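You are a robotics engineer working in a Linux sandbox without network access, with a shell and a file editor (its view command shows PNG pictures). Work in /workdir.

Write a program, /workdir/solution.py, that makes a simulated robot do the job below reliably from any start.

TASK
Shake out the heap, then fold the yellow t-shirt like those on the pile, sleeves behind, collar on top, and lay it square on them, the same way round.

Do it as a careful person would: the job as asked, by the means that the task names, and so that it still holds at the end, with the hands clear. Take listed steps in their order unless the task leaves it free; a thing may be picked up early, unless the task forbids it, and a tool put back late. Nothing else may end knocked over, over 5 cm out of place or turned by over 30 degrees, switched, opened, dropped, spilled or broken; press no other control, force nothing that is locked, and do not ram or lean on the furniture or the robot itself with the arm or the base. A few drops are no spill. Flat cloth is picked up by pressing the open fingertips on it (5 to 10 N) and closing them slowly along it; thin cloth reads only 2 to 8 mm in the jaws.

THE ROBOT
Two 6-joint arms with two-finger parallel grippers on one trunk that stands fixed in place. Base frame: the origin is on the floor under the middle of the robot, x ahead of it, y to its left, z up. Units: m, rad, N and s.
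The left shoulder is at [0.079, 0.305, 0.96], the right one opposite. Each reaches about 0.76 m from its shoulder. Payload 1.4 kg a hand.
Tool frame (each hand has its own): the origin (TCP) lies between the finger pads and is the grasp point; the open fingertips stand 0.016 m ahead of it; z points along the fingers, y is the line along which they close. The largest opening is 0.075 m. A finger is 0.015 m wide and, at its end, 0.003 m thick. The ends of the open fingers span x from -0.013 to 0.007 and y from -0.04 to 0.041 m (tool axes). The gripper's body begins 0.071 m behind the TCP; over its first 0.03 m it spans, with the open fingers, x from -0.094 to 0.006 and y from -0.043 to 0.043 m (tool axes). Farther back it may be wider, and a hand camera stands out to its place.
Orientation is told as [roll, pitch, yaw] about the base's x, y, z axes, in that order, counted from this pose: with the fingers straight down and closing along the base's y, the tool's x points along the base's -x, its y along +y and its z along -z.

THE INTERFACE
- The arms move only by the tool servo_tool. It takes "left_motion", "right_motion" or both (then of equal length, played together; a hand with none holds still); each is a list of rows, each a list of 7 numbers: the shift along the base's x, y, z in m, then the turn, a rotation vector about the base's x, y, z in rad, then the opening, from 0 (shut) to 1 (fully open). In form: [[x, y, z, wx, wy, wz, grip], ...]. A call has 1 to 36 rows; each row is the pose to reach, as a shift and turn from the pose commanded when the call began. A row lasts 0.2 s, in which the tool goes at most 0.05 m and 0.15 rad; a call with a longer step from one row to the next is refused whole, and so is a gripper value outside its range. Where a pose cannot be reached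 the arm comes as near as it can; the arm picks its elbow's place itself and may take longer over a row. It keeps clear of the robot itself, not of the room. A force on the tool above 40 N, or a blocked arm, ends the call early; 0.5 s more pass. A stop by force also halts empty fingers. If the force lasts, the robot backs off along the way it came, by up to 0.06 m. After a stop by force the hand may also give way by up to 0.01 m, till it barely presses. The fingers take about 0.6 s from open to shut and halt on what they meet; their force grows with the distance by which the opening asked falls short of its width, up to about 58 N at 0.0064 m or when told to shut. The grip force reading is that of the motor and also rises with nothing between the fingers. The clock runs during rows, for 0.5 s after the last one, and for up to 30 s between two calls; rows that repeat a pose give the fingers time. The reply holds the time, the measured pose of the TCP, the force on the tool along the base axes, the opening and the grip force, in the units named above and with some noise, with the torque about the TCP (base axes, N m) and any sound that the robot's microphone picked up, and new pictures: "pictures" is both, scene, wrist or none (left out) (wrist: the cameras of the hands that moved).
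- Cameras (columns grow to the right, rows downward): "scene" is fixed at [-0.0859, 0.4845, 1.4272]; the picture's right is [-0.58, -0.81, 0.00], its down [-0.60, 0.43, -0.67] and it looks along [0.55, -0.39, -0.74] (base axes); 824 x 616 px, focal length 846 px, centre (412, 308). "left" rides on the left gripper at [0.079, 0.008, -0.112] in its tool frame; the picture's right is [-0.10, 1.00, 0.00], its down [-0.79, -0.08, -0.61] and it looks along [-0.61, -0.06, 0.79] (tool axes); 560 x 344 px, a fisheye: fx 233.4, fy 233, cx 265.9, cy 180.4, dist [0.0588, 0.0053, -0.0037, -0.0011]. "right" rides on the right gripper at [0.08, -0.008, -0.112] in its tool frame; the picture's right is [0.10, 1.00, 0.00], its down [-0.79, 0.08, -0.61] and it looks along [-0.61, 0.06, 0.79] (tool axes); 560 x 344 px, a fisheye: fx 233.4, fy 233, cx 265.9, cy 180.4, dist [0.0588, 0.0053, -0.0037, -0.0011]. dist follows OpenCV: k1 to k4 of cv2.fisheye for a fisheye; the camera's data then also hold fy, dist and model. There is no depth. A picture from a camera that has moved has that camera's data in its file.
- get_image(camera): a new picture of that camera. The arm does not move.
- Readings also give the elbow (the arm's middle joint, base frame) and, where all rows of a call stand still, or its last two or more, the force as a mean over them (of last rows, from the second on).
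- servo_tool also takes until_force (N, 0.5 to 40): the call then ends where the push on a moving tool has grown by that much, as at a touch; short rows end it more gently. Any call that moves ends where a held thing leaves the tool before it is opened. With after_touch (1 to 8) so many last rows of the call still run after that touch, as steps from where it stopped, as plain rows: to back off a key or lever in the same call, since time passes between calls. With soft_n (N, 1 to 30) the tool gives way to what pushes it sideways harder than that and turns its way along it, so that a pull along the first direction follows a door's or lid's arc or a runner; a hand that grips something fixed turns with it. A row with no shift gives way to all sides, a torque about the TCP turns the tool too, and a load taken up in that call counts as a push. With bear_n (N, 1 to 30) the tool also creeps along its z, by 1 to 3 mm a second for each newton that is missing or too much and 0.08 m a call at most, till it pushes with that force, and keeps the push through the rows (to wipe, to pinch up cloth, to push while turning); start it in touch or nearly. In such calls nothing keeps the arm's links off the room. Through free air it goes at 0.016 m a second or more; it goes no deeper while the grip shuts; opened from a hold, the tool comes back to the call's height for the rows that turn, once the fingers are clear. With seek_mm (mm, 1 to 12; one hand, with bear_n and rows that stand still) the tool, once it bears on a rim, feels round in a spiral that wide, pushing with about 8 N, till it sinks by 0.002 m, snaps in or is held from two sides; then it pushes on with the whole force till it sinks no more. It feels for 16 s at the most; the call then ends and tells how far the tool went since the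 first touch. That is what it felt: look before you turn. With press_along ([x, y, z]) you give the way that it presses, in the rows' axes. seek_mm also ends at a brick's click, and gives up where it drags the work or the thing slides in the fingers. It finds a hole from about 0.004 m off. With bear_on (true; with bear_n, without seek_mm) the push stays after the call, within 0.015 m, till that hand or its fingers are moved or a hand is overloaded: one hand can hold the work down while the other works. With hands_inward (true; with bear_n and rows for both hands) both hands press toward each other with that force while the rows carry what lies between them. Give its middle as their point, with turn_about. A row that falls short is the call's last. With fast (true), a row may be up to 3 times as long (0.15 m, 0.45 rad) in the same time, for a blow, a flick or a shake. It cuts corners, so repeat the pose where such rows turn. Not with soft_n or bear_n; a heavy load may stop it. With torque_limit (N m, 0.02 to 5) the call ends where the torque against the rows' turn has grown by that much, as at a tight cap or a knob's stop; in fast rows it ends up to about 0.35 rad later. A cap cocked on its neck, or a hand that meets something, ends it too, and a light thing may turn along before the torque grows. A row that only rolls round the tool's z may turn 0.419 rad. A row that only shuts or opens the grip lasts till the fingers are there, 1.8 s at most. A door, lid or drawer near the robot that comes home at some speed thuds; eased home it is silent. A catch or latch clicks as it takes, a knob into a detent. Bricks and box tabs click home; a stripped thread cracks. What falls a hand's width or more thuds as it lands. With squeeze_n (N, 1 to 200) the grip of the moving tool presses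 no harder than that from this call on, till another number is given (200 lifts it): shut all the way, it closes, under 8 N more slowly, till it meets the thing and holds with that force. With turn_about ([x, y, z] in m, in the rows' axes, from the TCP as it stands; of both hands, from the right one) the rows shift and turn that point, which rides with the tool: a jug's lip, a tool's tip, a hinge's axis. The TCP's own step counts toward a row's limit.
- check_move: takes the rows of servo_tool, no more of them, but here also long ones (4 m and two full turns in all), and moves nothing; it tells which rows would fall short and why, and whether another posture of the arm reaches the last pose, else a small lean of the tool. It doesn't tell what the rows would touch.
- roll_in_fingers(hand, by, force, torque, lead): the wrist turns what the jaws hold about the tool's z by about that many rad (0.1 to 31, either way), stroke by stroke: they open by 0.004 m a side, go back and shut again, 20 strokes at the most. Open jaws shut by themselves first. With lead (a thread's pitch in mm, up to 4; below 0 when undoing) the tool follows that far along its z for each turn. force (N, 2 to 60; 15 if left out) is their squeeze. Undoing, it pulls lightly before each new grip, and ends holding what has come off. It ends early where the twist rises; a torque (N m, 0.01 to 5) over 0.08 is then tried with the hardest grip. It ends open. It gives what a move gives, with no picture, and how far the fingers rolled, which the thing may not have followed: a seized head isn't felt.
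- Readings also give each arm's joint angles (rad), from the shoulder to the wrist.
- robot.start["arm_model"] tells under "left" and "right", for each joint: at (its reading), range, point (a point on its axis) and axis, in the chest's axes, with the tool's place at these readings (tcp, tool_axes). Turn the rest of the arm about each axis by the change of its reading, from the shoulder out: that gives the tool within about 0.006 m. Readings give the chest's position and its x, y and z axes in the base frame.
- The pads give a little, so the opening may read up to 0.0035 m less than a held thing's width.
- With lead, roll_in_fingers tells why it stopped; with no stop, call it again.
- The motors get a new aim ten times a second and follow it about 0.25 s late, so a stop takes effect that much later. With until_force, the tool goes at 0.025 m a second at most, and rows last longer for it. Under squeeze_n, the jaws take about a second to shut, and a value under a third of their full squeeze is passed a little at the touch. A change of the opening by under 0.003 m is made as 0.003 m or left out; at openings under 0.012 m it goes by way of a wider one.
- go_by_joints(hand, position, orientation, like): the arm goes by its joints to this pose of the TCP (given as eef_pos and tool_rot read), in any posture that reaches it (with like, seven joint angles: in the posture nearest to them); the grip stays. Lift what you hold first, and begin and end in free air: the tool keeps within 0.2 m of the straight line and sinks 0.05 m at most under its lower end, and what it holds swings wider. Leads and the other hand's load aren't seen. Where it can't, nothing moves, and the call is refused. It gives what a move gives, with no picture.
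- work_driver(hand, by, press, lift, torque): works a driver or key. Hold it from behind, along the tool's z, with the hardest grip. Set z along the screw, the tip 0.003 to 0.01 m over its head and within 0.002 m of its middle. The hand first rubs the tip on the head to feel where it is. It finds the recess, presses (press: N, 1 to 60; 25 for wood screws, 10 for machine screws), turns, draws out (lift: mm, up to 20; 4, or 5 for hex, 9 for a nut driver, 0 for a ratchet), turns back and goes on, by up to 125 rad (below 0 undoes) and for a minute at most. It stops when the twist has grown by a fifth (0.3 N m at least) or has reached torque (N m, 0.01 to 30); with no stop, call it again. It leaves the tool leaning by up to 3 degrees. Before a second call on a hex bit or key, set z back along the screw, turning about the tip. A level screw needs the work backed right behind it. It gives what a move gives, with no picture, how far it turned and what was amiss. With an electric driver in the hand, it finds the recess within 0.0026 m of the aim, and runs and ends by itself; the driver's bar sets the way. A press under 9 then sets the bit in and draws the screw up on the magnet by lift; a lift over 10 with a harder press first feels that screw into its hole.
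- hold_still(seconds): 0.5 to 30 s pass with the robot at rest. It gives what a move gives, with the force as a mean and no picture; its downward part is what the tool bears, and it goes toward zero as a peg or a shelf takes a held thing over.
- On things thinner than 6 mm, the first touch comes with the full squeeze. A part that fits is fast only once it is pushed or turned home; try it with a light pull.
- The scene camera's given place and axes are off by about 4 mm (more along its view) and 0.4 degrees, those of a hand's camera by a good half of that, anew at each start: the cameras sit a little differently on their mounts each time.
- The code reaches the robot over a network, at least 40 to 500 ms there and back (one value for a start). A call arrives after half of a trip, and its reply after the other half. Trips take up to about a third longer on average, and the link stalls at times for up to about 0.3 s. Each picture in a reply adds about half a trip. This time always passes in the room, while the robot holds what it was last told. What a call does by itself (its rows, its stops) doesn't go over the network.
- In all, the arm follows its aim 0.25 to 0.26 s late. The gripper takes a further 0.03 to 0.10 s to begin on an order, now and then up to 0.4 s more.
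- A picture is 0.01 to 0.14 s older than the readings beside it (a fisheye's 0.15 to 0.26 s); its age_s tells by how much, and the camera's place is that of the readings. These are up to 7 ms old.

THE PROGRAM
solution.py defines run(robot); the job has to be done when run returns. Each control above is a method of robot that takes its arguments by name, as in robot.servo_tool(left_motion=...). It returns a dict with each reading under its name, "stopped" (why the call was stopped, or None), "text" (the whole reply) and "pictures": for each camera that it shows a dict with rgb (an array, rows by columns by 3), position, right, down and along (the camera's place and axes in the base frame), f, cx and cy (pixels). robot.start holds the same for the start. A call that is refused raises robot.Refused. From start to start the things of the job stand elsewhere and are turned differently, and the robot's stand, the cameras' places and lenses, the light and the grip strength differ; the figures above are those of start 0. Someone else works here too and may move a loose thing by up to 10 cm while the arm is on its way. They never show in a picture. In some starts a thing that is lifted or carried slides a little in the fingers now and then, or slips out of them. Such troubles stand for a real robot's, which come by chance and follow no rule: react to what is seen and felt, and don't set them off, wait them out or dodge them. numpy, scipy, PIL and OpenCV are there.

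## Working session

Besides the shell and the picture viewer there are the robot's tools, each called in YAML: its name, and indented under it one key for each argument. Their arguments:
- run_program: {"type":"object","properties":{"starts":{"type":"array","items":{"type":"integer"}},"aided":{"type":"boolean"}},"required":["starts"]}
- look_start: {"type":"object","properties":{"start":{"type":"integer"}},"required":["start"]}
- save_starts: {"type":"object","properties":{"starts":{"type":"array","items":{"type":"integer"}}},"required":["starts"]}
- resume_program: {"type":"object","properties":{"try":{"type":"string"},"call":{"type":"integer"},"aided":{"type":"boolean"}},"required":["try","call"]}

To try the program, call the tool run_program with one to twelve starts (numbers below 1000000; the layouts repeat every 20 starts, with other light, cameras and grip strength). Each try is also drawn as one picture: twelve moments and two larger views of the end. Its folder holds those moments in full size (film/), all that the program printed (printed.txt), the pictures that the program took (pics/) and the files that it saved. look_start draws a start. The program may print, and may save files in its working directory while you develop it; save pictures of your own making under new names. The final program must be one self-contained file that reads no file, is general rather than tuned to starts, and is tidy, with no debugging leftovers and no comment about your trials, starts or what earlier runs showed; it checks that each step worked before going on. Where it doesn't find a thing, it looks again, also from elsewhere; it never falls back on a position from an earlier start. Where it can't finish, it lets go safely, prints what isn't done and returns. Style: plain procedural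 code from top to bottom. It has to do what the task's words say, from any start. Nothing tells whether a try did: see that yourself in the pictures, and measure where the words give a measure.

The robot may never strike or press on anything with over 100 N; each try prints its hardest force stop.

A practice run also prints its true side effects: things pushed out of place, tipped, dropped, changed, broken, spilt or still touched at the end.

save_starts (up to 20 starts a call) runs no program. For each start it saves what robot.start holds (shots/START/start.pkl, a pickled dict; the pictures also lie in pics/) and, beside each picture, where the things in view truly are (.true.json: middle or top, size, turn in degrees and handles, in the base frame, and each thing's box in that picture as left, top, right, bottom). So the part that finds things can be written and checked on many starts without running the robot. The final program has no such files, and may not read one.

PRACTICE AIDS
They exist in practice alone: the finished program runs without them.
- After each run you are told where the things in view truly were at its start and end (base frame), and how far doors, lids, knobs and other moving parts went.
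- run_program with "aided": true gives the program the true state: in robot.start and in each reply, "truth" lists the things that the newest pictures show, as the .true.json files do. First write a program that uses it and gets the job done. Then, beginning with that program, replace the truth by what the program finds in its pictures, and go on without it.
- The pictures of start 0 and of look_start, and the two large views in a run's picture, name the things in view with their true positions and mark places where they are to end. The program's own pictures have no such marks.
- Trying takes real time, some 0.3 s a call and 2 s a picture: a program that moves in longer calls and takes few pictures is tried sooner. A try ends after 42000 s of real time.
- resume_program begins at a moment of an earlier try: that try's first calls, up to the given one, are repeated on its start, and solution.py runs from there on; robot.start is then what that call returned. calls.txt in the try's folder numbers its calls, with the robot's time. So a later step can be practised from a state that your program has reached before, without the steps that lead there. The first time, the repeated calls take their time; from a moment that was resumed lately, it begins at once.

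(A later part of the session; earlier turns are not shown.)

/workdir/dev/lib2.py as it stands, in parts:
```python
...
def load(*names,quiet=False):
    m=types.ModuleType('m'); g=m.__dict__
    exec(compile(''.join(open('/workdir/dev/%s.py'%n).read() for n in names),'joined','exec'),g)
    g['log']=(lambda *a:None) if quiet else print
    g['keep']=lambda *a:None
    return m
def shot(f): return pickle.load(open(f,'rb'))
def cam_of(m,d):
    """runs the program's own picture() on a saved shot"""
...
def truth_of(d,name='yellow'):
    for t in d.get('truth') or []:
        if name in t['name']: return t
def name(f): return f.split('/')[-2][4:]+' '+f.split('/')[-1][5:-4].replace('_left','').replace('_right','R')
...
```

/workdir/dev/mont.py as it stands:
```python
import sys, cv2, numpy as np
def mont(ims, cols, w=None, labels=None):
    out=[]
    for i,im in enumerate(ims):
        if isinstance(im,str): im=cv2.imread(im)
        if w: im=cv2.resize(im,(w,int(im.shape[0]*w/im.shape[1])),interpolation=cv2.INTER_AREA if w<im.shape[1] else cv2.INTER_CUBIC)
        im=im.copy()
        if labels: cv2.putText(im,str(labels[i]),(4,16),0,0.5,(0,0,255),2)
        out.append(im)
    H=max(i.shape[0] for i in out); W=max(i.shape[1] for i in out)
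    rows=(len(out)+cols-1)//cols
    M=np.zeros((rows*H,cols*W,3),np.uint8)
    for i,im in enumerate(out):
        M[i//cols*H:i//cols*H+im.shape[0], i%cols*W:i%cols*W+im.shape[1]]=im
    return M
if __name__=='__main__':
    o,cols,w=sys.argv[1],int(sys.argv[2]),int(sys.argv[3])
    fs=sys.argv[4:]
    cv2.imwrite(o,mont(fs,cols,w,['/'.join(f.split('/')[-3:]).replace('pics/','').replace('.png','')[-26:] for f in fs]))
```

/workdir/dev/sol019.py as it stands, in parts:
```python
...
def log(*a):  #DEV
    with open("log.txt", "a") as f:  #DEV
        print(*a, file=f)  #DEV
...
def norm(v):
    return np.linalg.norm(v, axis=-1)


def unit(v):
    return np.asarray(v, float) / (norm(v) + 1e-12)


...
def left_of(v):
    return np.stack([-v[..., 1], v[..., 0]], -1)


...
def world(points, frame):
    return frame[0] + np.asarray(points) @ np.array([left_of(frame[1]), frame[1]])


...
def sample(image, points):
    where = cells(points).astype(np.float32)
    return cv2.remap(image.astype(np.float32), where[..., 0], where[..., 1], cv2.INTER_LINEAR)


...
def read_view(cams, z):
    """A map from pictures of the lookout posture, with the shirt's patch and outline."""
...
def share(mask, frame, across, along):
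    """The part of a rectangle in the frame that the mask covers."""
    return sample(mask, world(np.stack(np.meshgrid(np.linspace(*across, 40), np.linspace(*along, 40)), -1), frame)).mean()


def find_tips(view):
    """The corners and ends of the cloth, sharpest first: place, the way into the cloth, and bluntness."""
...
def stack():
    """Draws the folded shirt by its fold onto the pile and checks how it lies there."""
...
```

View /workdir/view/a.png

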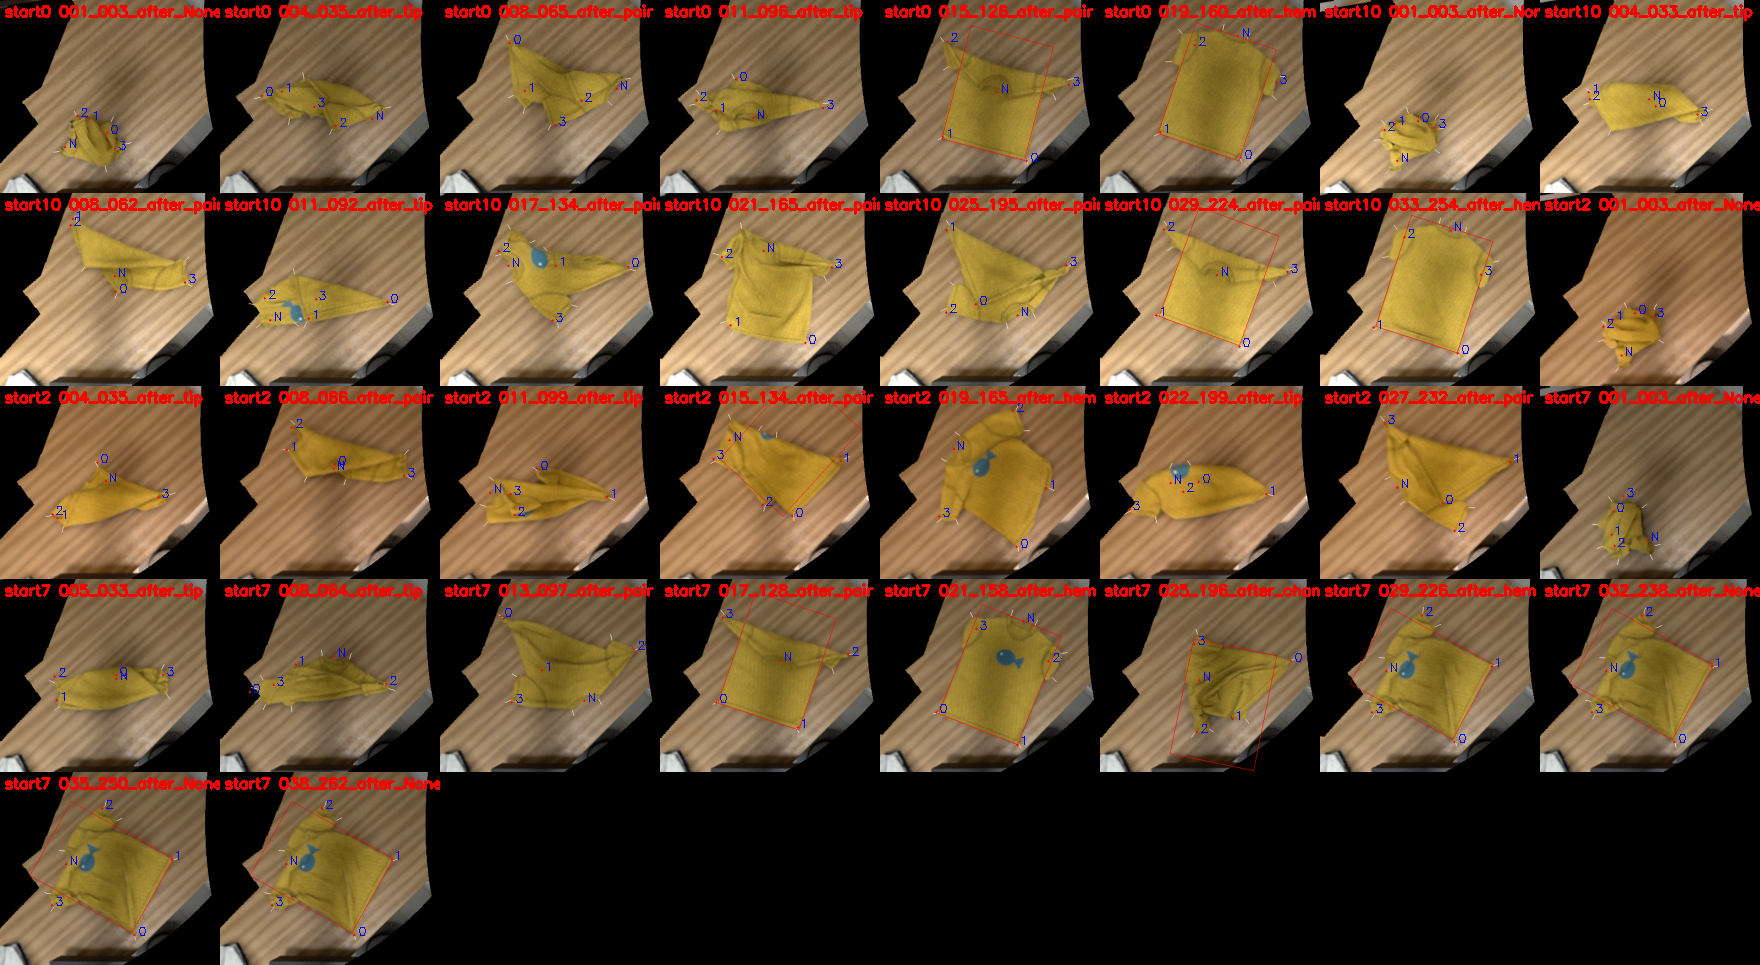

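```bash
cd /workdir; for r in 016 017 018 019; do echo $r $(ls runs/${r}_*/shot_*after*.pkl 2>/dev/null | wc -l); done; cat > /tmp/stitch.py <<'E'
import sys; sys.path.insert(0,'/workdir/dev')
from lib2 import *
import itertools
m=load('m1','m2',quiet=True)
out=[]
for f in sorted(glob.glob('/workdir/runs/01[6-9]_*/shot_*after*.pkl')):
    d=shot(f); t=truth_of(d)
    if not t or d['hand']!='left': continue
    try: cam=cam_of(m,d)
    except Exception as e: continue
    v=m.read_view([cam],0.744)
    if not len(v['outline']): continue
    tips=m.find_tips(v); K=np.array(t['own_corners']+[t['neck']])[:,:2]
    patch=v['patch']; share=m.share
    for (right,_,br),(left,_,bl) in itertools.permutations(tips,2):
        half=m.norm(left-right)/2
        if not 0.11<half<0.18: continue
        frame=((left+right)/2,-m.left_of(m.unit(left-right)))
        mid=(0.03-half,half-0.03)
        near=share(patch,frame,mid,(0.025,0.06))-share(patch,frame,(-half,half),(-0.06,-0.025))
        if near<0.75: continue
        body=share(patch,frame,mid,(0.025,0.13))-share(patch,frame,(-half,half),(-0.06,-0.02))
        straight=share(patch,frame,mid,(0.003,0.015))-share(patch,frame,mid,(-0.015,-0.003))
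        beside=max(share(patch,frame,(s*(half+0.025),s*(half+0.06)),(-0.03,0.12)) for s in (1,-1))
        score=body+0.3*straight-0.6*beside-3*abs(2*half-0.31)-max(bl,br)
        ids=[int(np.argmin(m.norm(K-p))) for p in (left,right)]; ds=[m.norm(K-p).min() for p in (left,right)]
        true=min(max(m.norm(K[0]-left),m.norm(K[1]-right)),max(m.norm(K[1]-left),m.norm(K[0]-right)))
        us=np.linspace(*mid,80); ws=np.arange(-0.03,0.08,0.001)
        g=m.world(np.stack(np.meshgrid(us,ws),-1),frame)
        P=m.sample(patch,g); I=m.sample(v['top'][...,:2].mean(-1),g)
        edge=np.clip((1-P[:60]).sum(0).round().astype(int),0,59)
        from scipy.ndimage import gaussian_filter1d
        edge=gaussian_filter1d(edge.astype(float),3).round().astype(int)
        A=np.stack([I[e:e+50,i] for i,e in enumerate(edge)],1)
        out.append(dict(f=name(f),true=true,ids=ids,ds=ds,score=score,body=body,straight=straight,beside=beside,w=2*half,A=A,frame=frame))
pickle.dump(out,open('/tmp/stitch.pkl','wb'))
print(len(out),sum(o['true']<0.04 for o in out))
E
time python3 /tmp/stitch.py
```

```text
016 70
017 0
018 0
019 102
394 38
real	0m25.359s
user	0m24.675s
sys	0m1.079s
```

```bash
cd /workdir; cat > /tmp/st2.py <<'E'
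import pickle,numpy as np,cv2
out=pickle.load(open('/tmp/stitch.pkl','rb'))
for o in out:
    A=np.log(o['A']+5); 
    r=(A[:-8]+A[8:])/2-A[4:-4]   # ridge, index i -> depth i+4
    prof=np.median(r,1)
    k=np.argmax(prof[8:24])+8
    o['ridge']=prof[k]; o['depth']=k+4; o['frac']=(r[k-1:k+2].max(0)>0.015).mean()
for o in sorted(out,key=lambda o:-o['score'])[:75]:
    print('%-36s %s true %.3f ids %s score %.2f body %.2f str %.2f beside %.2f w %.3f | ridge %.3f depth %d frac %.2f'%(o['f'],'T' if o['true']<0.04 else ' ',o['true'],o['ids'],o['score'],o['body'],o['straight'],o['beside'],o['w'],o['ridge'],o['depth'],o['frac']))
print('--- rest true')
for o in sorted(out,key=lambda o:-o['score'])[75:]:
    if o['true']<0.04 or o['ridge']>0.02: print('%-36s %s true %.3f ids %s score %.2f body %.2f str %.2f beside %.2f w %.3f | ridge %.3f depth %d frac %.2f'%(o['f'],'T' if o['true']<0.04 else ' ',o['true'],o['ids'],o['score'],o['body'],o['straight'],o['beside'],o['w'],o['ridge'],o['depth'],o['frac']))
E
python3 /tmp/st2.py
```

```text
start10 033_254_after_hem            T true 0.014 ids [1, 0] score 0.98 body 1.00 str 1.00 beside 0.00 w 0.304 | ridge 0.080 depth 23 frac 0.70
start11 034_259_after_hem            T true 0.009 ids [0, 1] score 0.97 body 1.00 str 0.99 beside 0.00 w 0.305 | ridge 0.078 depth 15 frac 0.91
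start7 035_250_after_None            T true 0.003 ids [0, 1] score 0.96 body 1.00 str 0.96 beside 0.00 w 0.303 | ridge 0.081 depth 14 frac 0.99
start7 032_238_after_None            T true 0.004 ids [0, 1] score 0.96 body 1.00 str 0.93 beside 0.00 w 0.303 | ridge 0.080 depth 14 frac 0.97
start7 029_226_after_hem             T true 0.003 ids [0, 1] score 0.96 body 1.00 str 0.92 beside 0.00 w 0.303 | ridge 0.083 depth 14 frac 0.97
start7 038_262_after_None            T true 0.004 ids [0, 1] score 0.95 body 1.00 str 0.94 beside 0.00 w 0.301 | ridge 0.080 depth 14 frac 0.99
start8 030_220_after_hem             T true 0.008 ids [1, 0] score 0.94 body 1.00 str 0.93 beside 0.00 w 0.303 | ridge 0.082 depth 14 frac 0.94
start10 028_205_after_None           T true 0.008 ids [1, 0] score 0.94 body 1.00 str 0.95 beside 0.00 w 0.302 | ridge 0.019 depth 21 frac 0.76
start1 029_203_after_pair            T true 0.005 ids [0, 1] score 0.93 body 1.00 str 0.93 beside 0.00 w 0.320 | ridge 0.051 depth 16 frac 1.00
start7 021_158_after_hem             T true 0.007 ids [0, 1] score 0.92 body 1.00 str 0.75 beside 0.00 w 0.311 | ridge 0.075 depth 14 frac 1.00
start5 032_229_after_hem             T true 0.009 ids [1, 0] score 0.91 body 1.00 str 0.84 beside 0.00 w 0.317 | ridge 0.107 depth 14 frac 0.96
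start10 024_175_after_None           T true 0.008 ids [1, 0] score 0.90 body 1.00 str 0.78 beside 0.00 w 0.304 | ridge 0.050 depth 13 frac 0.75
start11 013_098_after_pair           T true 0.029 ids [1, 0] score 0.90 body 1.00 str 0.95 beside 0.00 w 0.284 | ridge 0.035 depth 16 frac 0.90
start5 028_200_after_pair            T true 0.005 ids [1, 0] score 0.89 body 1.00 str 0.82 beside 0.00 w 0.319 | ridge 0.111 depth 15 frac 1.00
start0 015_126_after_pair            T true 0.009 ids [1, 0] score 0.88 body 1.00 str 0.72 beside 0.00 w 0.312 | ridge 0.104 depth 15 frac 1.00
start7 017_128_after_pair            T true 0.007 ids [0, 1] score 0.87 body 1.00 str 0.81 beside 0.00 w 0.301 | ridge 0.078 depth 15 frac 1.00
start1 033_228_after_hem             T true 0.007 ids [0, 1] score 0.87 body 1.00 str 0.76 beside 0.00 w 0.323 | ridge 0.028 depth 15 frac 0.66
start10 032_237_after_None           T true 0.004 ids [1, 0] score 0.87 body 1.00 str 0.64 beside 0.00 w 0.314 | ridge 0.075 depth 14 frac 1.00
start10 029_224_after_pair           T true 0.012 ids [1, 0] score 0.86 body 1.00 str 0.62 beside 0.00 w 0.315 | ridge 0.083 depth 14 frac 1.00
start10 020_144_after_pair           T true 0.004 ids [1, 0] score 0.85 body 1.00 str 0.63 beside 0.00 w 0.305 | ridge 0.077 depth 15 frac 1.00
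start3 028_212_after_pair            T true 0.013 ids [1, 0] score 0.84 body 1.00 str 0.58 beside 0.00 w 0.306 | ridge 0.035 depth 14 frac 0.86
start0 019_160_after_hem             T true 0.006 ids [1, 0] score 0.81 body 1.00 str 0.67 beside 0.00 w 0.305 | ridge 0.099 depth 15 frac 1.00
start11 030_227_after_pair           T true 0.013 ids [0, 1] score 0.81 body 0.93 str 0.62 beside 0.00 w 0.310 | ridge 0.089 depth 15 frac 1.00
start8 026_191_after_pair            T true 0.005 ids [1, 0] score 0.80 body 1.00 str 0.48 beside 0.00 w 0.309 | ridge 0.071 depth 13 frac 0.81
start3 032_240_after_hem             T true 0.024 ids [1, 0] score 0.77 body 1.00 str 0.61 beside 0.00 w 0.327 | ridge 0.022 depth 12 frac 0.79
start9 031_208_after_pair              true 0.069 ids [0, 1] score 0.77 body 0.95 str 0.42 beside 0.01 w 0.310 | ridge 0.029 depth 16 frac 0.84
start7 025_196_after_change            true 0.333 ids [0, 3] score 0.77 body 0.98 str 0.68 beside 0.00 w 0.348 | ridge -0.002 depth 25 frac 0.23
start3 028_212_after_pair              true 0.316 ids [2, 1] score 0.76 body 0.96 str 0.43 beside 0.01 w 0.311 | ridge 0.000 depth 15 frac 0.28
start8 026_191_after_pair              true 0.307 ids [0, 3] score 0.72 body 1.00 str 0.39 beside 0.00 w 0.278 | ridge 0.019 depth 17 frac 0.66
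start3 024_184_after_pair              true 0.202 ids [1, 2] score 0.71 body 0.96 str 0.74 beside 0.02 w 0.356 | ridge 0.020 depth 12 frac 0.62
start2 026_193_after_pair            T true 0.026 ids [0, 1] score 0.71 body 0.97 str 0.34 beside 0.00 w 0.298 | ridge 0.018 depth 15 frac 0.70
start6 025_185_after_pair            T true 0.039 ids [0, 1] score 0.71 body 1.00 str 0.37 beside 0.00 w 0.279 | ridge 0.002 depth 19 frac 0.26
start11 009_066_after_pair           T true 0.032 ids [0, 1] score 0.68 body 0.95 str 0.29 beside 0.00 w 0.307 | ridge 0.026 depth 27 frac 0.68
start11 020_135_after_None           T true 0.027 ids [1, 0] score 0.68 body 1.00 str 0.59 beside 0.00 w 0.250 | ridge 0.037 depth 17 frac 0.91
start11 030_227_after_pair             true 0.341 ids [3, 0] score 0.68 body 0.99 str 0.49 beside 0.05 w 0.341 | ridge 0.005 depth 12 frac 0.42
start7 029_226_after_hem               true 0.318 ids [1, 2] score 0.68 body 0.97 str 0.29 beside 0.03 w 0.318 | ridge -0.000 depth 13 frac 0.31
start5 028_200_after_pair              true 0.314 ids [0, 3] score 0.68 body 0.97 str 0.29 beside 0.00 w 0.287 | ridge 0.004 depth 24 frac 0.45
start2 015_134_after_pair              true 0.341 ids [3, 0] score 0.67 body 0.97 str 0.53 beside 0.02 w 0.343 | ridge 0.007 depth 14 frac 0.36
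start1 029_203_after_pair              true 0.320 ids [1, 2] score 0.67 body 0.94 str 0.22 beside 0.04 w 0.309 | ridge 0.003 depth 16 frac 0.38
start7 038_262_after_None              true 0.311 ids [1, 2] score 0.67 body 0.97 str 0.26 beside 0.06 w 0.314 | ridge -0.002 depth 23 frac 0.17
start7 032_238_after_None              true 0.313 ids [1, 2] score 0.66 body 0.97 str 0.28 beside 0.05 w 0.316 | ridge -0.001 depth 12 frac 0.25
start7 035_250_after_None              true 0.311 ids [1, 2] score 0.66 body 0.97 str 0.25 beside 0.07 w 0.313 | ridge -0.004 depth 13 frac 0.24
start1 024_170_after_pair              true 0.272 ids [0, 3] score 0.65 body 0.95 str 0.30 beside 0.05 w 0.302 | ridge 0.006 depth 19 frac 0.34
start8 012_095_after_pair              true 0.291 ids [0, 3] score 0.63 body 0.98 str 0.35 beside 0.16 w 0.306 | ridge 0.008 depth 25 frac 0.51
start10 032_237_after_None             true 0.355 ids [0, 3] score 0.62 body 1.00 str 0.77 beside 0.17 w 0.352 | ridge 0.016 depth 14 frac 0.68
start10 028_205_after_None             true 0.344 ids [2, 1] score 0.62 body 1.00 str 0.57 beside 0.09 w 0.352 | ridge -0.000 depth 26 frac 0.14
start4 013_094_after_pair              true 0.309 ids [4, 3] score 0.61 body 0.90 str 0.16 beside 0.00 w 0.303 | ridge 0.016 depth 16 frac 0.68
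start2 032_223_after_None            T true 0.033 ids [0, 1] score 0.61 body 0.96 str 0.03 beside 0.00 w 0.301 | ridge 0.016 depth 15 frac 0.60
start10 020_144_after_pair             true 0.331 ids [0, 3] score 0.60 body 0.94 str 0.13 beside 0.03 w 0.331 | ridge 0.021 depth 14 frac 0.74
start2 004_035_after_tip               true 0.287 ids [3, 0] score 0.60 body 0.81 str 0.78 beside 0.07 w 0.281 | ridge 0.004 depth 23 frac 0.26
start10 028_205_after_None             true 0.357 ids [0, 3] score 0.60 body 1.00 str 0.64 beside 0.17 w 0.349 | ridge 0.014 depth 14 frac 0.61
start2 026_193_after_pair              true 0.328 ids [1, 2] score 0.60 body 0.96 str 0.31 beside 0.16 w 0.318 | ridge 0.026 depth 19 frac 0.66
start2 035_254_after_tip               true 0.390 ids [3, 4] score 0.59 body 0.94 str 0.48 beside 0.00 w 0.247 | ridge 0.009 depth 15 frac 0.28
start8 030_220_after_hem               true 0.346 ids [2, 1] score 0.59 body 1.00 str 0.64 beside 0.18 w 0.350 | ridge 0.003 depth 19 frac 0.29
start1 029_203_after_pair              true 0.348 ids [3, 0] score 0.59 body 0.93 str 0.28 beside 0.00 w 0.346 | ridge -0.000 depth 20 frac 0.11
start2 032_223_after_None              true 0.320 ids [1, 2] score 0.58 body 0.97 str 0.27 beside 0.17 w 0.300 | ridge 0.015 depth 19 frac 0.57
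start11 019_136_after_pair             true 0.158 ids [0, 3] score 0.58 body 0.92 str 0.42 beside 0.00 w 0.257 | ridge 0.004 depth 14 frac 0.42
start0 015_126_after_pair              true 0.330 ids [0, 3] score 0.58 body 0.92 str 0.13 beside 0.05 w 0.327 | ridge 0.008 depth 22 frac 0.45
start11 005_034_after_tip              true 0.297 ids [1, 4] score 0.58 body 1.00 str 0.85 beside 0.47 w 0.300 | ridge 0.005 depth 16 frac 0.31
start6 025_185_after_pair              true 0.347 ids [3, 0] score 0.58 body 0.95 str 0.25 beside 0.00 w 0.356 | ridge 0.012 depth 19 frac 0.55
start10 020_144_after_pair             true 0.332 ids [2, 1] score 0.57 body 0.96 str 0.28 beside 0.09 w 0.333 | ridge 0.001 depth 23 frac 0.15
start1 015_105_after_None              true 0.176 ids [1, 2] score 0.57 body 0.90 str 0.24 beside 0.02 w 0.331 | ridge 0.004 depth 19 frac 0.29
start11 009_066_after_pair             true 0.336 ids [1, 2] score 0.57 body 0.95 str 0.19 beside 0.10 w 0.332 | ridge 0.022 depth 19 frac 0.64
start3 008_061_after_pair              true 0.257 ids [0, 3] score 0.57 body 0.95 str 0.29 beside 0.18 w 0.321 | ridge 0.010 depth 17 frac 0.50
start6 023_138_after_None              true 0.160 ids [2, 1] score 0.57 body 0.92 str 0.33 beside 0.00 w 0.354 | ridge 0.027 depth 16 frac 0.70
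start7 029_226_after_hem               true 0.307 ids [3, 0] score 0.57 body 0.91 str 0.10 beside 0.01 w 0.307 | ridge 0.003 depth 14 frac 0.46
start6 020_134_after_pair              true 0.159 ids [2, 1] score 0.56 body 0.92 str 0.33 beside 0.01 w 0.353 | ridge 0.027 depth 18 frac 0.68
start2 027_232_after_pair              true 0.115 ids [2, 1] score 0.56 body 0.89 str 0.22 beside 0.02 w 0.332 | ridge 0.005 depth 13 frac 0.47
start11 013_098_after_pair             true 0.395 ids [3, 4] score 0.56 body 0.84 str 0.19 beside 0.00 w 0.306 | ridge 0.009 depth 20 frac 0.50
start7 038_262_after_None              true 0.310 ids [3, 0] score 0.56 body 0.92 str 0.12 beside 0.02 w 0.307 | ridge 0.005 depth 21 frac 0.46
start8 019_130_after_None              true 0.280 ids [0, 3] score 0.55 body 1.00 str 0.56 beside 0.32 w 0.302 | ridge 0.006 depth 24 frac 0.49
start7 035_250_after_None              true 0.310 ids [3, 0] score 0.55 body 0.92 str 0.11 beside 0.02 w 0.307 | ridge 0.005 depth 20 frac 0.53
start6 014_101_after_tip               true 0.395 ids [3, 4] score 0.55 body 1.00 str 0.37 beside 0.00 w 0.228 | ridge 0.010 depth 13 frac 0.49
start10 029_224_after_pair             true 0.333 ids [0, 3] score 0.55 body 0.89 str 0.09 beside 0.04 w 0.327 | ridge 0.009 depth 24 frac 0.50
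start7 038_262_after_None              true 0.341 ids [3, 0] score 0.54 body 0.95 str 0.28 beside 0.00 w 0.338 | ridge 0.008 depth 17 frac 0.53
--- rest true
start5 010_070_after_pair              true 0.375 ids [3, 4] score 0.54 body 0.85 str 0.15 beside 0.00 w 0.302 | ridge 0.021 depth 16 frac 0.65
start11 013_098_after_pair             true 0.350 ids [0, 3] score 0.53 body 0.94 str 0.28 beside 0.08 w 0.347 | ridge 0.063 depth 16 frac 0.75
start11 020_135_after_None             true 0.345 ids [0, 3] score 0.51 body 0.96 str 0.40 beside 0.16 w 0.344 | ridge 0.073 depth 15 frac 0.74
start2 004_035_after_tip             T true 0.025 ids [0, 2] score 0.50 body 0.92 str 0.51 beside 0.09 w 0.245 | ridge 0.000 depth 27 frac 0.16
start2 015_134_after_pair            T true 0.016 ids [0, 1] score 0.49 body 0.91 str 0.31 beside 0.11 w 0.276 | ridge 0.051 depth 15 frac 1.00
start10 021_165_after_pair           T true 0.024 ids [1, 0] score 0.49 body 0.90 str 0.03 beside 0.00 w 0.304 | ridge 0.074 depth 14 frac 0.71
start10 021_165_after_pair           T true 0.024 ids [1, 0] score 0.48 body 1.00 str 0.50 beside 0.22 w 0.269 | ridge 0.076 depth 13 frac 0.94
start7 025_196_after_change            true 0.048 ids [1, 0] score 0.47 body 0.97 str 0.63 beside 0.37 w 0.264 | ridge 0.084 depth 20 frac 1.00
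start10 017_134_after_pair             true 0.207 ids [3, 0] score 0.47 body 0.88 str 0.21 beside 0.12 w 0.326 | ridge 0.045 depth 13 frac 0.66
start10 008_062_after_pair             true 0.314 ids [0, 3] score 0.40 body 0.90 str 0.55 beside 0.30 w 0.260 | ridge 0.025 depth 16 frac 0.75
start8 008_066_after_pair              true 0.088 ids [0, 1] score 0.39 body 0.74 str 0.01 beside 0.00 w 0.310 | ridge 0.021 depth 14 frac 0.64
start5 016_104_after_None              true 0.373 ids [3, 4] score 0.37 body 0.77 str 0.12 beside 0.00 w 0.293 | ridge 0.025 depth 21 frac 0.78
start11 026_196_after_tip            T true 0.014 ids [0, 1] score 0.36 body 0.76 str 0.39 beside 0.29 w 0.302 | ridge 0.050 depth 13 frac 0.95
start10 011_092_after_tip            T true 0.016 ids [1, 0] score 0.35 body 0.67 str 0.70 beside 0.35 w 0.306 | ridge 0.020 depth 15 frac 0.81
start5 024_169_after_pair              true 0.331 ids [2, 4] score 0.30 body 0.99 str 0.68 beside 0.52 w 0.233 | ridge 0.021 depth 19 frac 0.68
start1 015_105_after_None              true 0.313 ids [2, 4] score 0.29 body 0.99 str 0.75 beside 0.53 w 0.228 | ridge 0.024 depth 12 frac 0.64
start5 010_070_after_pair              true 0.337 ids [3, 4] score 0.25 body 0.99 str 0.36 beside 0.37 w 0.232 | ridge 0.027 depth 16 frac 0.80
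start6 009_072_after_pair              true 0.050 ids [0, 1] score 0.21 body 0.63 str 0.04 beside 0.12 w 0.290 | ridge 0.020 depth 20 frac 0.65
start7 013_097_after_pair              true 0.308 ids [3, 4] score 0.21 body 0.99 str 0.50 beside 0.54 w 0.227 | ridge 0.034 depth 23 frac 0.88
start5 016_104_after_None              true 0.335 ids [3, 4] score 0.20 body 0.98 str 0.26 beside 0.35 w 0.224 | ridge 0.039 depth 21 frac 0.86
start7 013_097_after_pair              true 0.308 ids [3, 4] score 0.16 body 0.81 str 0.09 beside 0.46 w 0.320 | ridge 0.027 depth 21 frac 0.79
start0 008_065_after_pair              true 0.062 ids [0, 1] score 0.15 body 0.80 str 0.08 beside 0.32 w 0.255 | ridge 0.024 depth 19 frac 0.79
start8 030_220_after_hem               true 0.299 ids [0, 3] score 0.15 body 0.99 str 0.16 beside 0.73 w 0.260 | ridge 0.030 depth 14 frac 0.93
start2 019_165_after_hem             T true 0.011 ids [0, 1] score 0.14 body 1.00 str 0.59 beside 0.72 w 0.239 | ridge 0.005 depth 14 frac 0.42
start5 024_169_after_pair              true 0.331 ids [2, 4] score 0.14 body 0.82 str 0.10 beside 0.50 w 0.323 | ridge 0.022 depth 17 frac 0.78
start11 020_135_after_None             true 0.255 ids [0, 2] score 0.08 body 1.00 str 0.44 beside 0.90 w 0.254 | ridge 0.087 depth 15 frac 0.79
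start11 013_098_after_pair             true 0.260 ids [0, 2] score 0.06 body 1.00 str 0.46 beside 0.93 w 0.252 | ridge 0.080 depth 15 frac 0.76
start1 024_170_after_pair              true 0.443 ids [4, 2] score 0.05 body 0.89 str 0.20 beside 0.50 w 0.235 | ridge 0.031 depth 17 frac 0.81
start6 023_138_after_None              true 0.087 ids [2, 1] score 0.00 body 0.91 str 0.39 beside 0.90 w 0.267 | ridge 0.037 depth 12 frac 0.88
start4 004_031_after_tip               true 0.316 ids [4, 1] score -0.01 body 0.70 str 0.01 beside 0.45 w 0.327 | ridge 0.023 depth 19 frac 0.66
start6 020_134_after_pair              true 0.087 ids [0, 1] score -0.01 body 0.91 str 0.40 beside 0.91 w 0.267 | ridge 0.037 depth 12 frac 0.82
start10 017_134_after_pair             true 0.154 ids [3, 0] score -0.12 body 0.86 str 0.39 beside 0.91 w 0.248 | ridge 0.059 depth 13 frac 0.95
start2 008_066_after_pair              true 0.266 ids [4, 3] score -0.16 body 0.76 str 0.32 beside 0.63 w 0.224 | ridge 0.023 depth 18 frac 0.72
start11 004_034_after_tip            T true 0.034 ids [2, 0] score -0.22 body 0.69 str 0.14 beside 0.56 w 0.229 | ridge 0.002 depth 19 frac 0.30
```

```bash
cd /workdir; grep -H -E "FLAT|MOVE sleeve|MOVE tuck|HALF" runs/019_start{0,3,5,8,10}/log.txt | sed 's/runs.019_//; s/.log.txt//; s/array//g' | cut -c1-170; python3 dev/zoom.py 5 0.62 $(ls runs/019_start{0,3,5,8,10}/shot_*after_hem*.pkl runs/019_start{1,7,11}/shot_*after_hem*.pkl runs/019_start{0,8,10}/shot_*half*.pkl | grep -v 029_226)
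```

```text
start0:FLAT? body 1.000 corner 1.00 length 0.416 sleeve 0.32 (([0.285, 0.32 ]), ([ 0.947, -0.322]))
start0:MOVE sleeve 1 [0.194 0.301]
start0:MOVE tuck 1 [0.133 0.028]
start0:MOVE tuck 1 [0.122 0.361]
start0:MOVE tuck 1 [0.119 0.059]
start0:MOVE sleeve -1 [-0.176  0.262]
start0:MOVE tuck -1 [-0.145  0.028]
start0:MOVE tuck -1 [-0.141  0.028]
start0:MOVE tuck -1 [-0.126  0.028]
start0:HALF [0.222 0.203]
start3:FLAT? body 1.000 corner 1.00 length 0.407 sleeve 0.25 (([0.291, 0.322]), ([ 0.943, -0.332]))
start3:MOVE sleeve 1 [0.234 0.344]
start5:FLAT? body 1.000 corner 0.99 length 0.426 sleeve 0.43 (([0.293, 0.33 ]), ([ 0.937, -0.35 ]))
start5:MOVE sleeve 1 [0.22  0.342]
start8:FLAT? body 1.000 corner 0.91 length 0.422 sleeve 0.28 (([0.287, 0.344]), ([ 0.933, -0.36 ]))
start8:MOVE sleeve 1 [0.205 0.345]
start8:MOVE tuck 1 [0.125 0.053]
start8:MOVE tuck 1 [0.118 0.38 ]
start8:MOVE tuck 1 [0.112 0.142]
start8:MOVE sleeve -1 [-0.187  0.266]
start8:MOVE tuck -1 [-0.144  0.028]
start8:MOVE tuck -1 [-0.154  0.028]
start8:MOVE tuck -1 [-0.16   0.358]
start8:HALF [0.214 0.214]
start10:FLAT? body 1.000 corner 1.00 length 0.413 sleeve 0.18 (([0.286, 0.328]), ([ 0.952, -0.306]))
start10:MOVE sleeve 1 [0.196 0.309]
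start10:MOVE tuck 1 [0.143 0.028]
start10:MOVE tuck 1 [0.123 0.354]
start10:MOVE sleeve -1 [-0.165  0.284]
start10:MOVE tuck -1 [-0.153  0.028]
start10:HALF [0.214 0.208]
```

View /workdir/view/a.png

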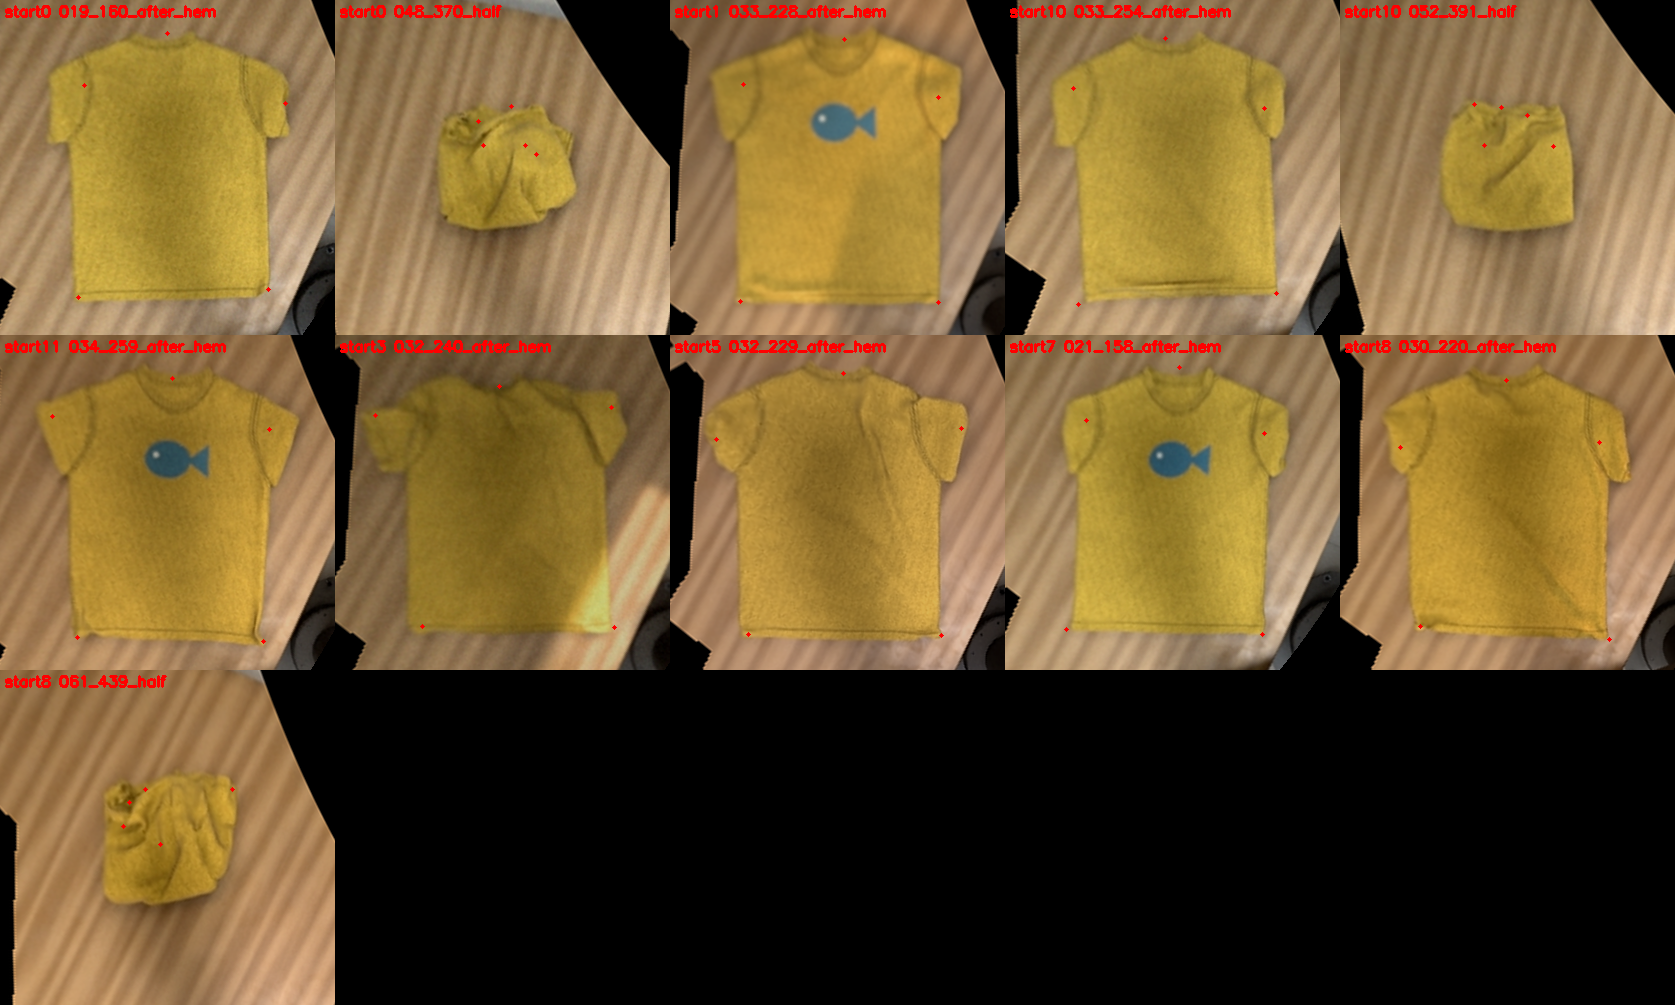

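```bash
cd /workdir; ls -d runs/01[1-5]*; for d in runs/013* runs/015*; do echo $d; ls $d | grep shot | tr '\n' ' '; echo; done | cut -c1-1500
```

```text
runs/011_start10
runs/012_start10
runs/013_start10
runs/014_start10
runs/015_start10
runs/013_start10
shot_198_01_left_begin.pkl shot_203_02_left_hover.pkl shot_207_03_left_shut.pkl shot_209_04_left_over.pkl shot_216_05_left_corner.pkl shot_220_06_left_hover.pkl shot_225_07_left_shut.pkl shot_228_08_left_over.pkl shot_229_09_left_over.pkl shot_230_10_left_over.pkl shot_237_11_left_sleeve.pkl shot_242_12_left_hover.pkl shot_246_13_left_shut.pkl shot_249_14_left_over.pkl shot_250_15_left_over.pkl shot_256_16_left_corner.pkl shot_261_17_left_hover.pkl shot_265_18_left_shut.pkl shot_268_19_left_over.pkl shot_274_20_left_sleeve.pkl shot_278_21_left_hover.pkl shot_278_22_right_hover.pkl shot_284_23_left_shut.pkl shot_284_24_right_shut.pkl shot_288_25_left_over.pkl shot_288_26_right_over.pkl shot_294_27_left_half.pkl 
runs/015_start10
shot_338_01_left_mid.pkl shot_341_02_left_towed.pkl shot_346_03_left_pile.pkl 
```

```bash
cd /workdir; python3 dev/zoom.py 6 0.55 $(ls runs/013_start10/shot_*{begin,corner,sleeve,half}.pkl | sort) $(ls runs/019_start10/shot_*{after_hem,side,half}*.pkl | sort | tail -7); grep -vE "^  t=" runs/013_start10/log.txt | cut -c1-160 | grep -vE "^(eps|shift|PINCH)" | head -40
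```

```text
SNAP begin left [[0.216, 0.175, 0.742], [0.32, 0.479, 0.752], [0.618, 0.407, 0.741], [0.523, 0.088, 0.741]] [0.662, 0.19, 0.742] 0.94 0.768
SNAP hover left [[0.216, 0.175, 0.742], [0.32, 0.479, 0.752], [0.618, 0.407, 0.741], [0.523, 0.088, 0.741]] [0.662, 0.19, 0.742] 0.94 0.768
SNAP shut left [[0.215, 0.176, 0.742], [0.321, 0.467, 0.749], [0.618, 0.408, 0.741], [0.523, 0.088, 0.741]] [0.662, 0.19, 0.742] 0.94 0.768
SNAP over left [[0.215, 0.176, 0.742], [0.288, 0.358, 0.759], [0.59, 0.406, 0.741], [0.523, 0.088, 0.741]] [0.661, 0.191, 0.742] 0.83 0.771
side seen 0.09312245536090966
SNAP corner left [[0.215, 0.176, 0.742], [0.286, 0.349, 0.752], [0.59, 0.406, 0.741], [0.523, 0.088, 0.741]] [0.661, 0.191, 0.742] 0.83 0.77
SNAP hover left [[0.215, 0.176, 0.742], [0.286, 0.349, 0.752], [0.59, 0.406, 0.741], [0.523, 0.088, 0.741]] [0.661, 0.191, 0.742] 0.83 0.77
SNAP shut left [[0.215, 0.176, 0.742], [0.286, 0.349, 0.752], [0.586, 0.403, 0.74], [0.523, 0.088, 0.741]] [0.661, 0.192, 0.743] 0.83 0.769
SNAP over left [[0.215, 0.176, 0.742], [0.286, 0.345, 0.752], [0.537, 0.257, 0.751], [0.523, 0.088, 0.741]] [0.661, 0.192, 0.742] 0.77 0.789
side seen 0.10594546726221132
SNAP over left [[0.215, 0.176, 0.742], [0.286, 0.345, 0.752], [0.529, 0.238, 0.749], [0.523, 0.088, 0.741]] [0.661, 0.191, 0.742] 0.76 0.787
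side seen 0.10691653029939727
SNAP over left [[0.215, 0.176, 0.742], [0.286, 0.344, 0.752], [0.521, 0.214, 0.75], [0.523, 0.088, 0.741]] [0.661, 0.191, 0.742] 0.75 0.775
side seen 0.09650872646494271
SNAP sleeve left [[0.214, 0.175, 0.742], [0.286, 0.344, 0.752], [0.52, 0.213, 0.748], [0.523, 0.088, 0.741]] [0.66, 0.19, 0.742] 0.75 0.769
SNAP hover left [[0.214, 0.175, 0.742], [0.286, 0.344, 0.752], [0.52, 0.213, 0.748], [0.523, 0.088, 0.741]] [0.66, 0.19, 0.742] 0.75 0.769
SNAP shut left [[0.212, 0.199, 0.742], [0.286, 0.345, 0.752], [0.518, 0.214, 0.748], [0.513, 0.088, 0.741]] [0.656, 0.185, 0.742] 0.73 0.769
SNAP over left [[0.243, 0.289, 0.757], [0.286, 0.345, 0.752], [0.513, 0.217, 0.749], [0.492, 0.104, 0.741]] [0.647, 0.179, 0.744] 0.62 0.776
side seen 0.10151343596428433
SNAP over left [[0.246, 0.305, 0.751], [0.286, 0.345, 0.752], [0.512, 0.217, 0.749], [0.489, 0.107, 0.741]] [0.645, 0.178, 0.744] 0.61 0.778
side seen 0.09640913025599922
SNAP corner left [[0.25, 0.306, 0.754], [0.287, 0.347, 0.752], [0.512, 0.217, 0.749], [0.489, 0.106, 0.741]] [0.645, 0.178, 0.744] 0.62 0.775
SNAP hover left [[0.25, 0.306, 0.754], [0.287, 0.347, 0.752], [0.512, 0.217, 0.749], [0.489, 0.106, 0.741]] [0.645, 0.178, 0.744] 0.62 0.775
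SNAP shut left [[0.249, 0.304, 0.755], [0.287, 0.347, 0.752], [0.512, 0.217, 0.749], [0.492, 0.111, 0.741]] [0.646, 0.178, 0.743] 0.61 0.774
SNAP over left [[0.258, 0.315, 0.752], [0.287, 0.347, 0.752], [0.515, 0.221, 0.747], [0.538, 0.193, 0.763]] [0.649, 0.181, 0.742] 0.51 0.782
side seen 0.08779405818250334
SNAP sleeve left [[0.258, 0.315, 0.752], [0.287, 0.347, 0.752], [0.511, 0.22, 0.747], [0.523, 0.192, 0.764]] [0.648, 0.182, 0.742] 0.51 0.779
SNAP hover left [[0.258, 0.315, 0.752], [0.287, 0.347, 0.752], [0.511, 0.22, 0.747], [0.523, 0.192, 0.764]] [0.648, 0.182, 0.742] 0.51 0.779
SNAP hover right [[0.258, 0.315, 0.752], [0.287, 0.347, 0.752], [0.511, 0.22, 0.747], [0.523, 0.192, 0.764]] [0.648, 0.182, 0.742] 0.51 0.779
SNAP shut left [[0.272, 0.319, 0.767], [0.291, 0.339, 0.757], [0.511, 0.22, 0.747], [0.523, 0.192, 0.764]] [0.648, 0.182, 0.742] 0.49 0.778
SNAP shut right [[0.272, 0.319, 0.767], [0.291, 0.339, 0.757], [0.511, 0.22, 0.747], [0.523, 0.192, 0.764]] [0.648, 0.182, 0.742] 0.49 0.778
SNAP over left [[0.617, 0.185, 0.803], [0.637, 0.217, 0.769], [0.513, 0.219, 0.747], [0.53, 0.191, 0.756]] [0.65, 0.182, 0.742] 0.26 0.803
SNAP over right [[0.617, 0.185, 0.803], [0.637, 0.217, 0.769], [0.513, 0.219, 0.747], [0.53, 0.191, 0.756]] [0.65, 0.182, 0.742] 0.26 0.803
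SNAP half left [[0.644, 0.185, 0.746], [0.644, 0.214, 0.747], [0.512, 0.22, 0.747], [0.528, 0.191, 0.757]] [0.65, 0.182, 0.742] 0.26 0.788
```

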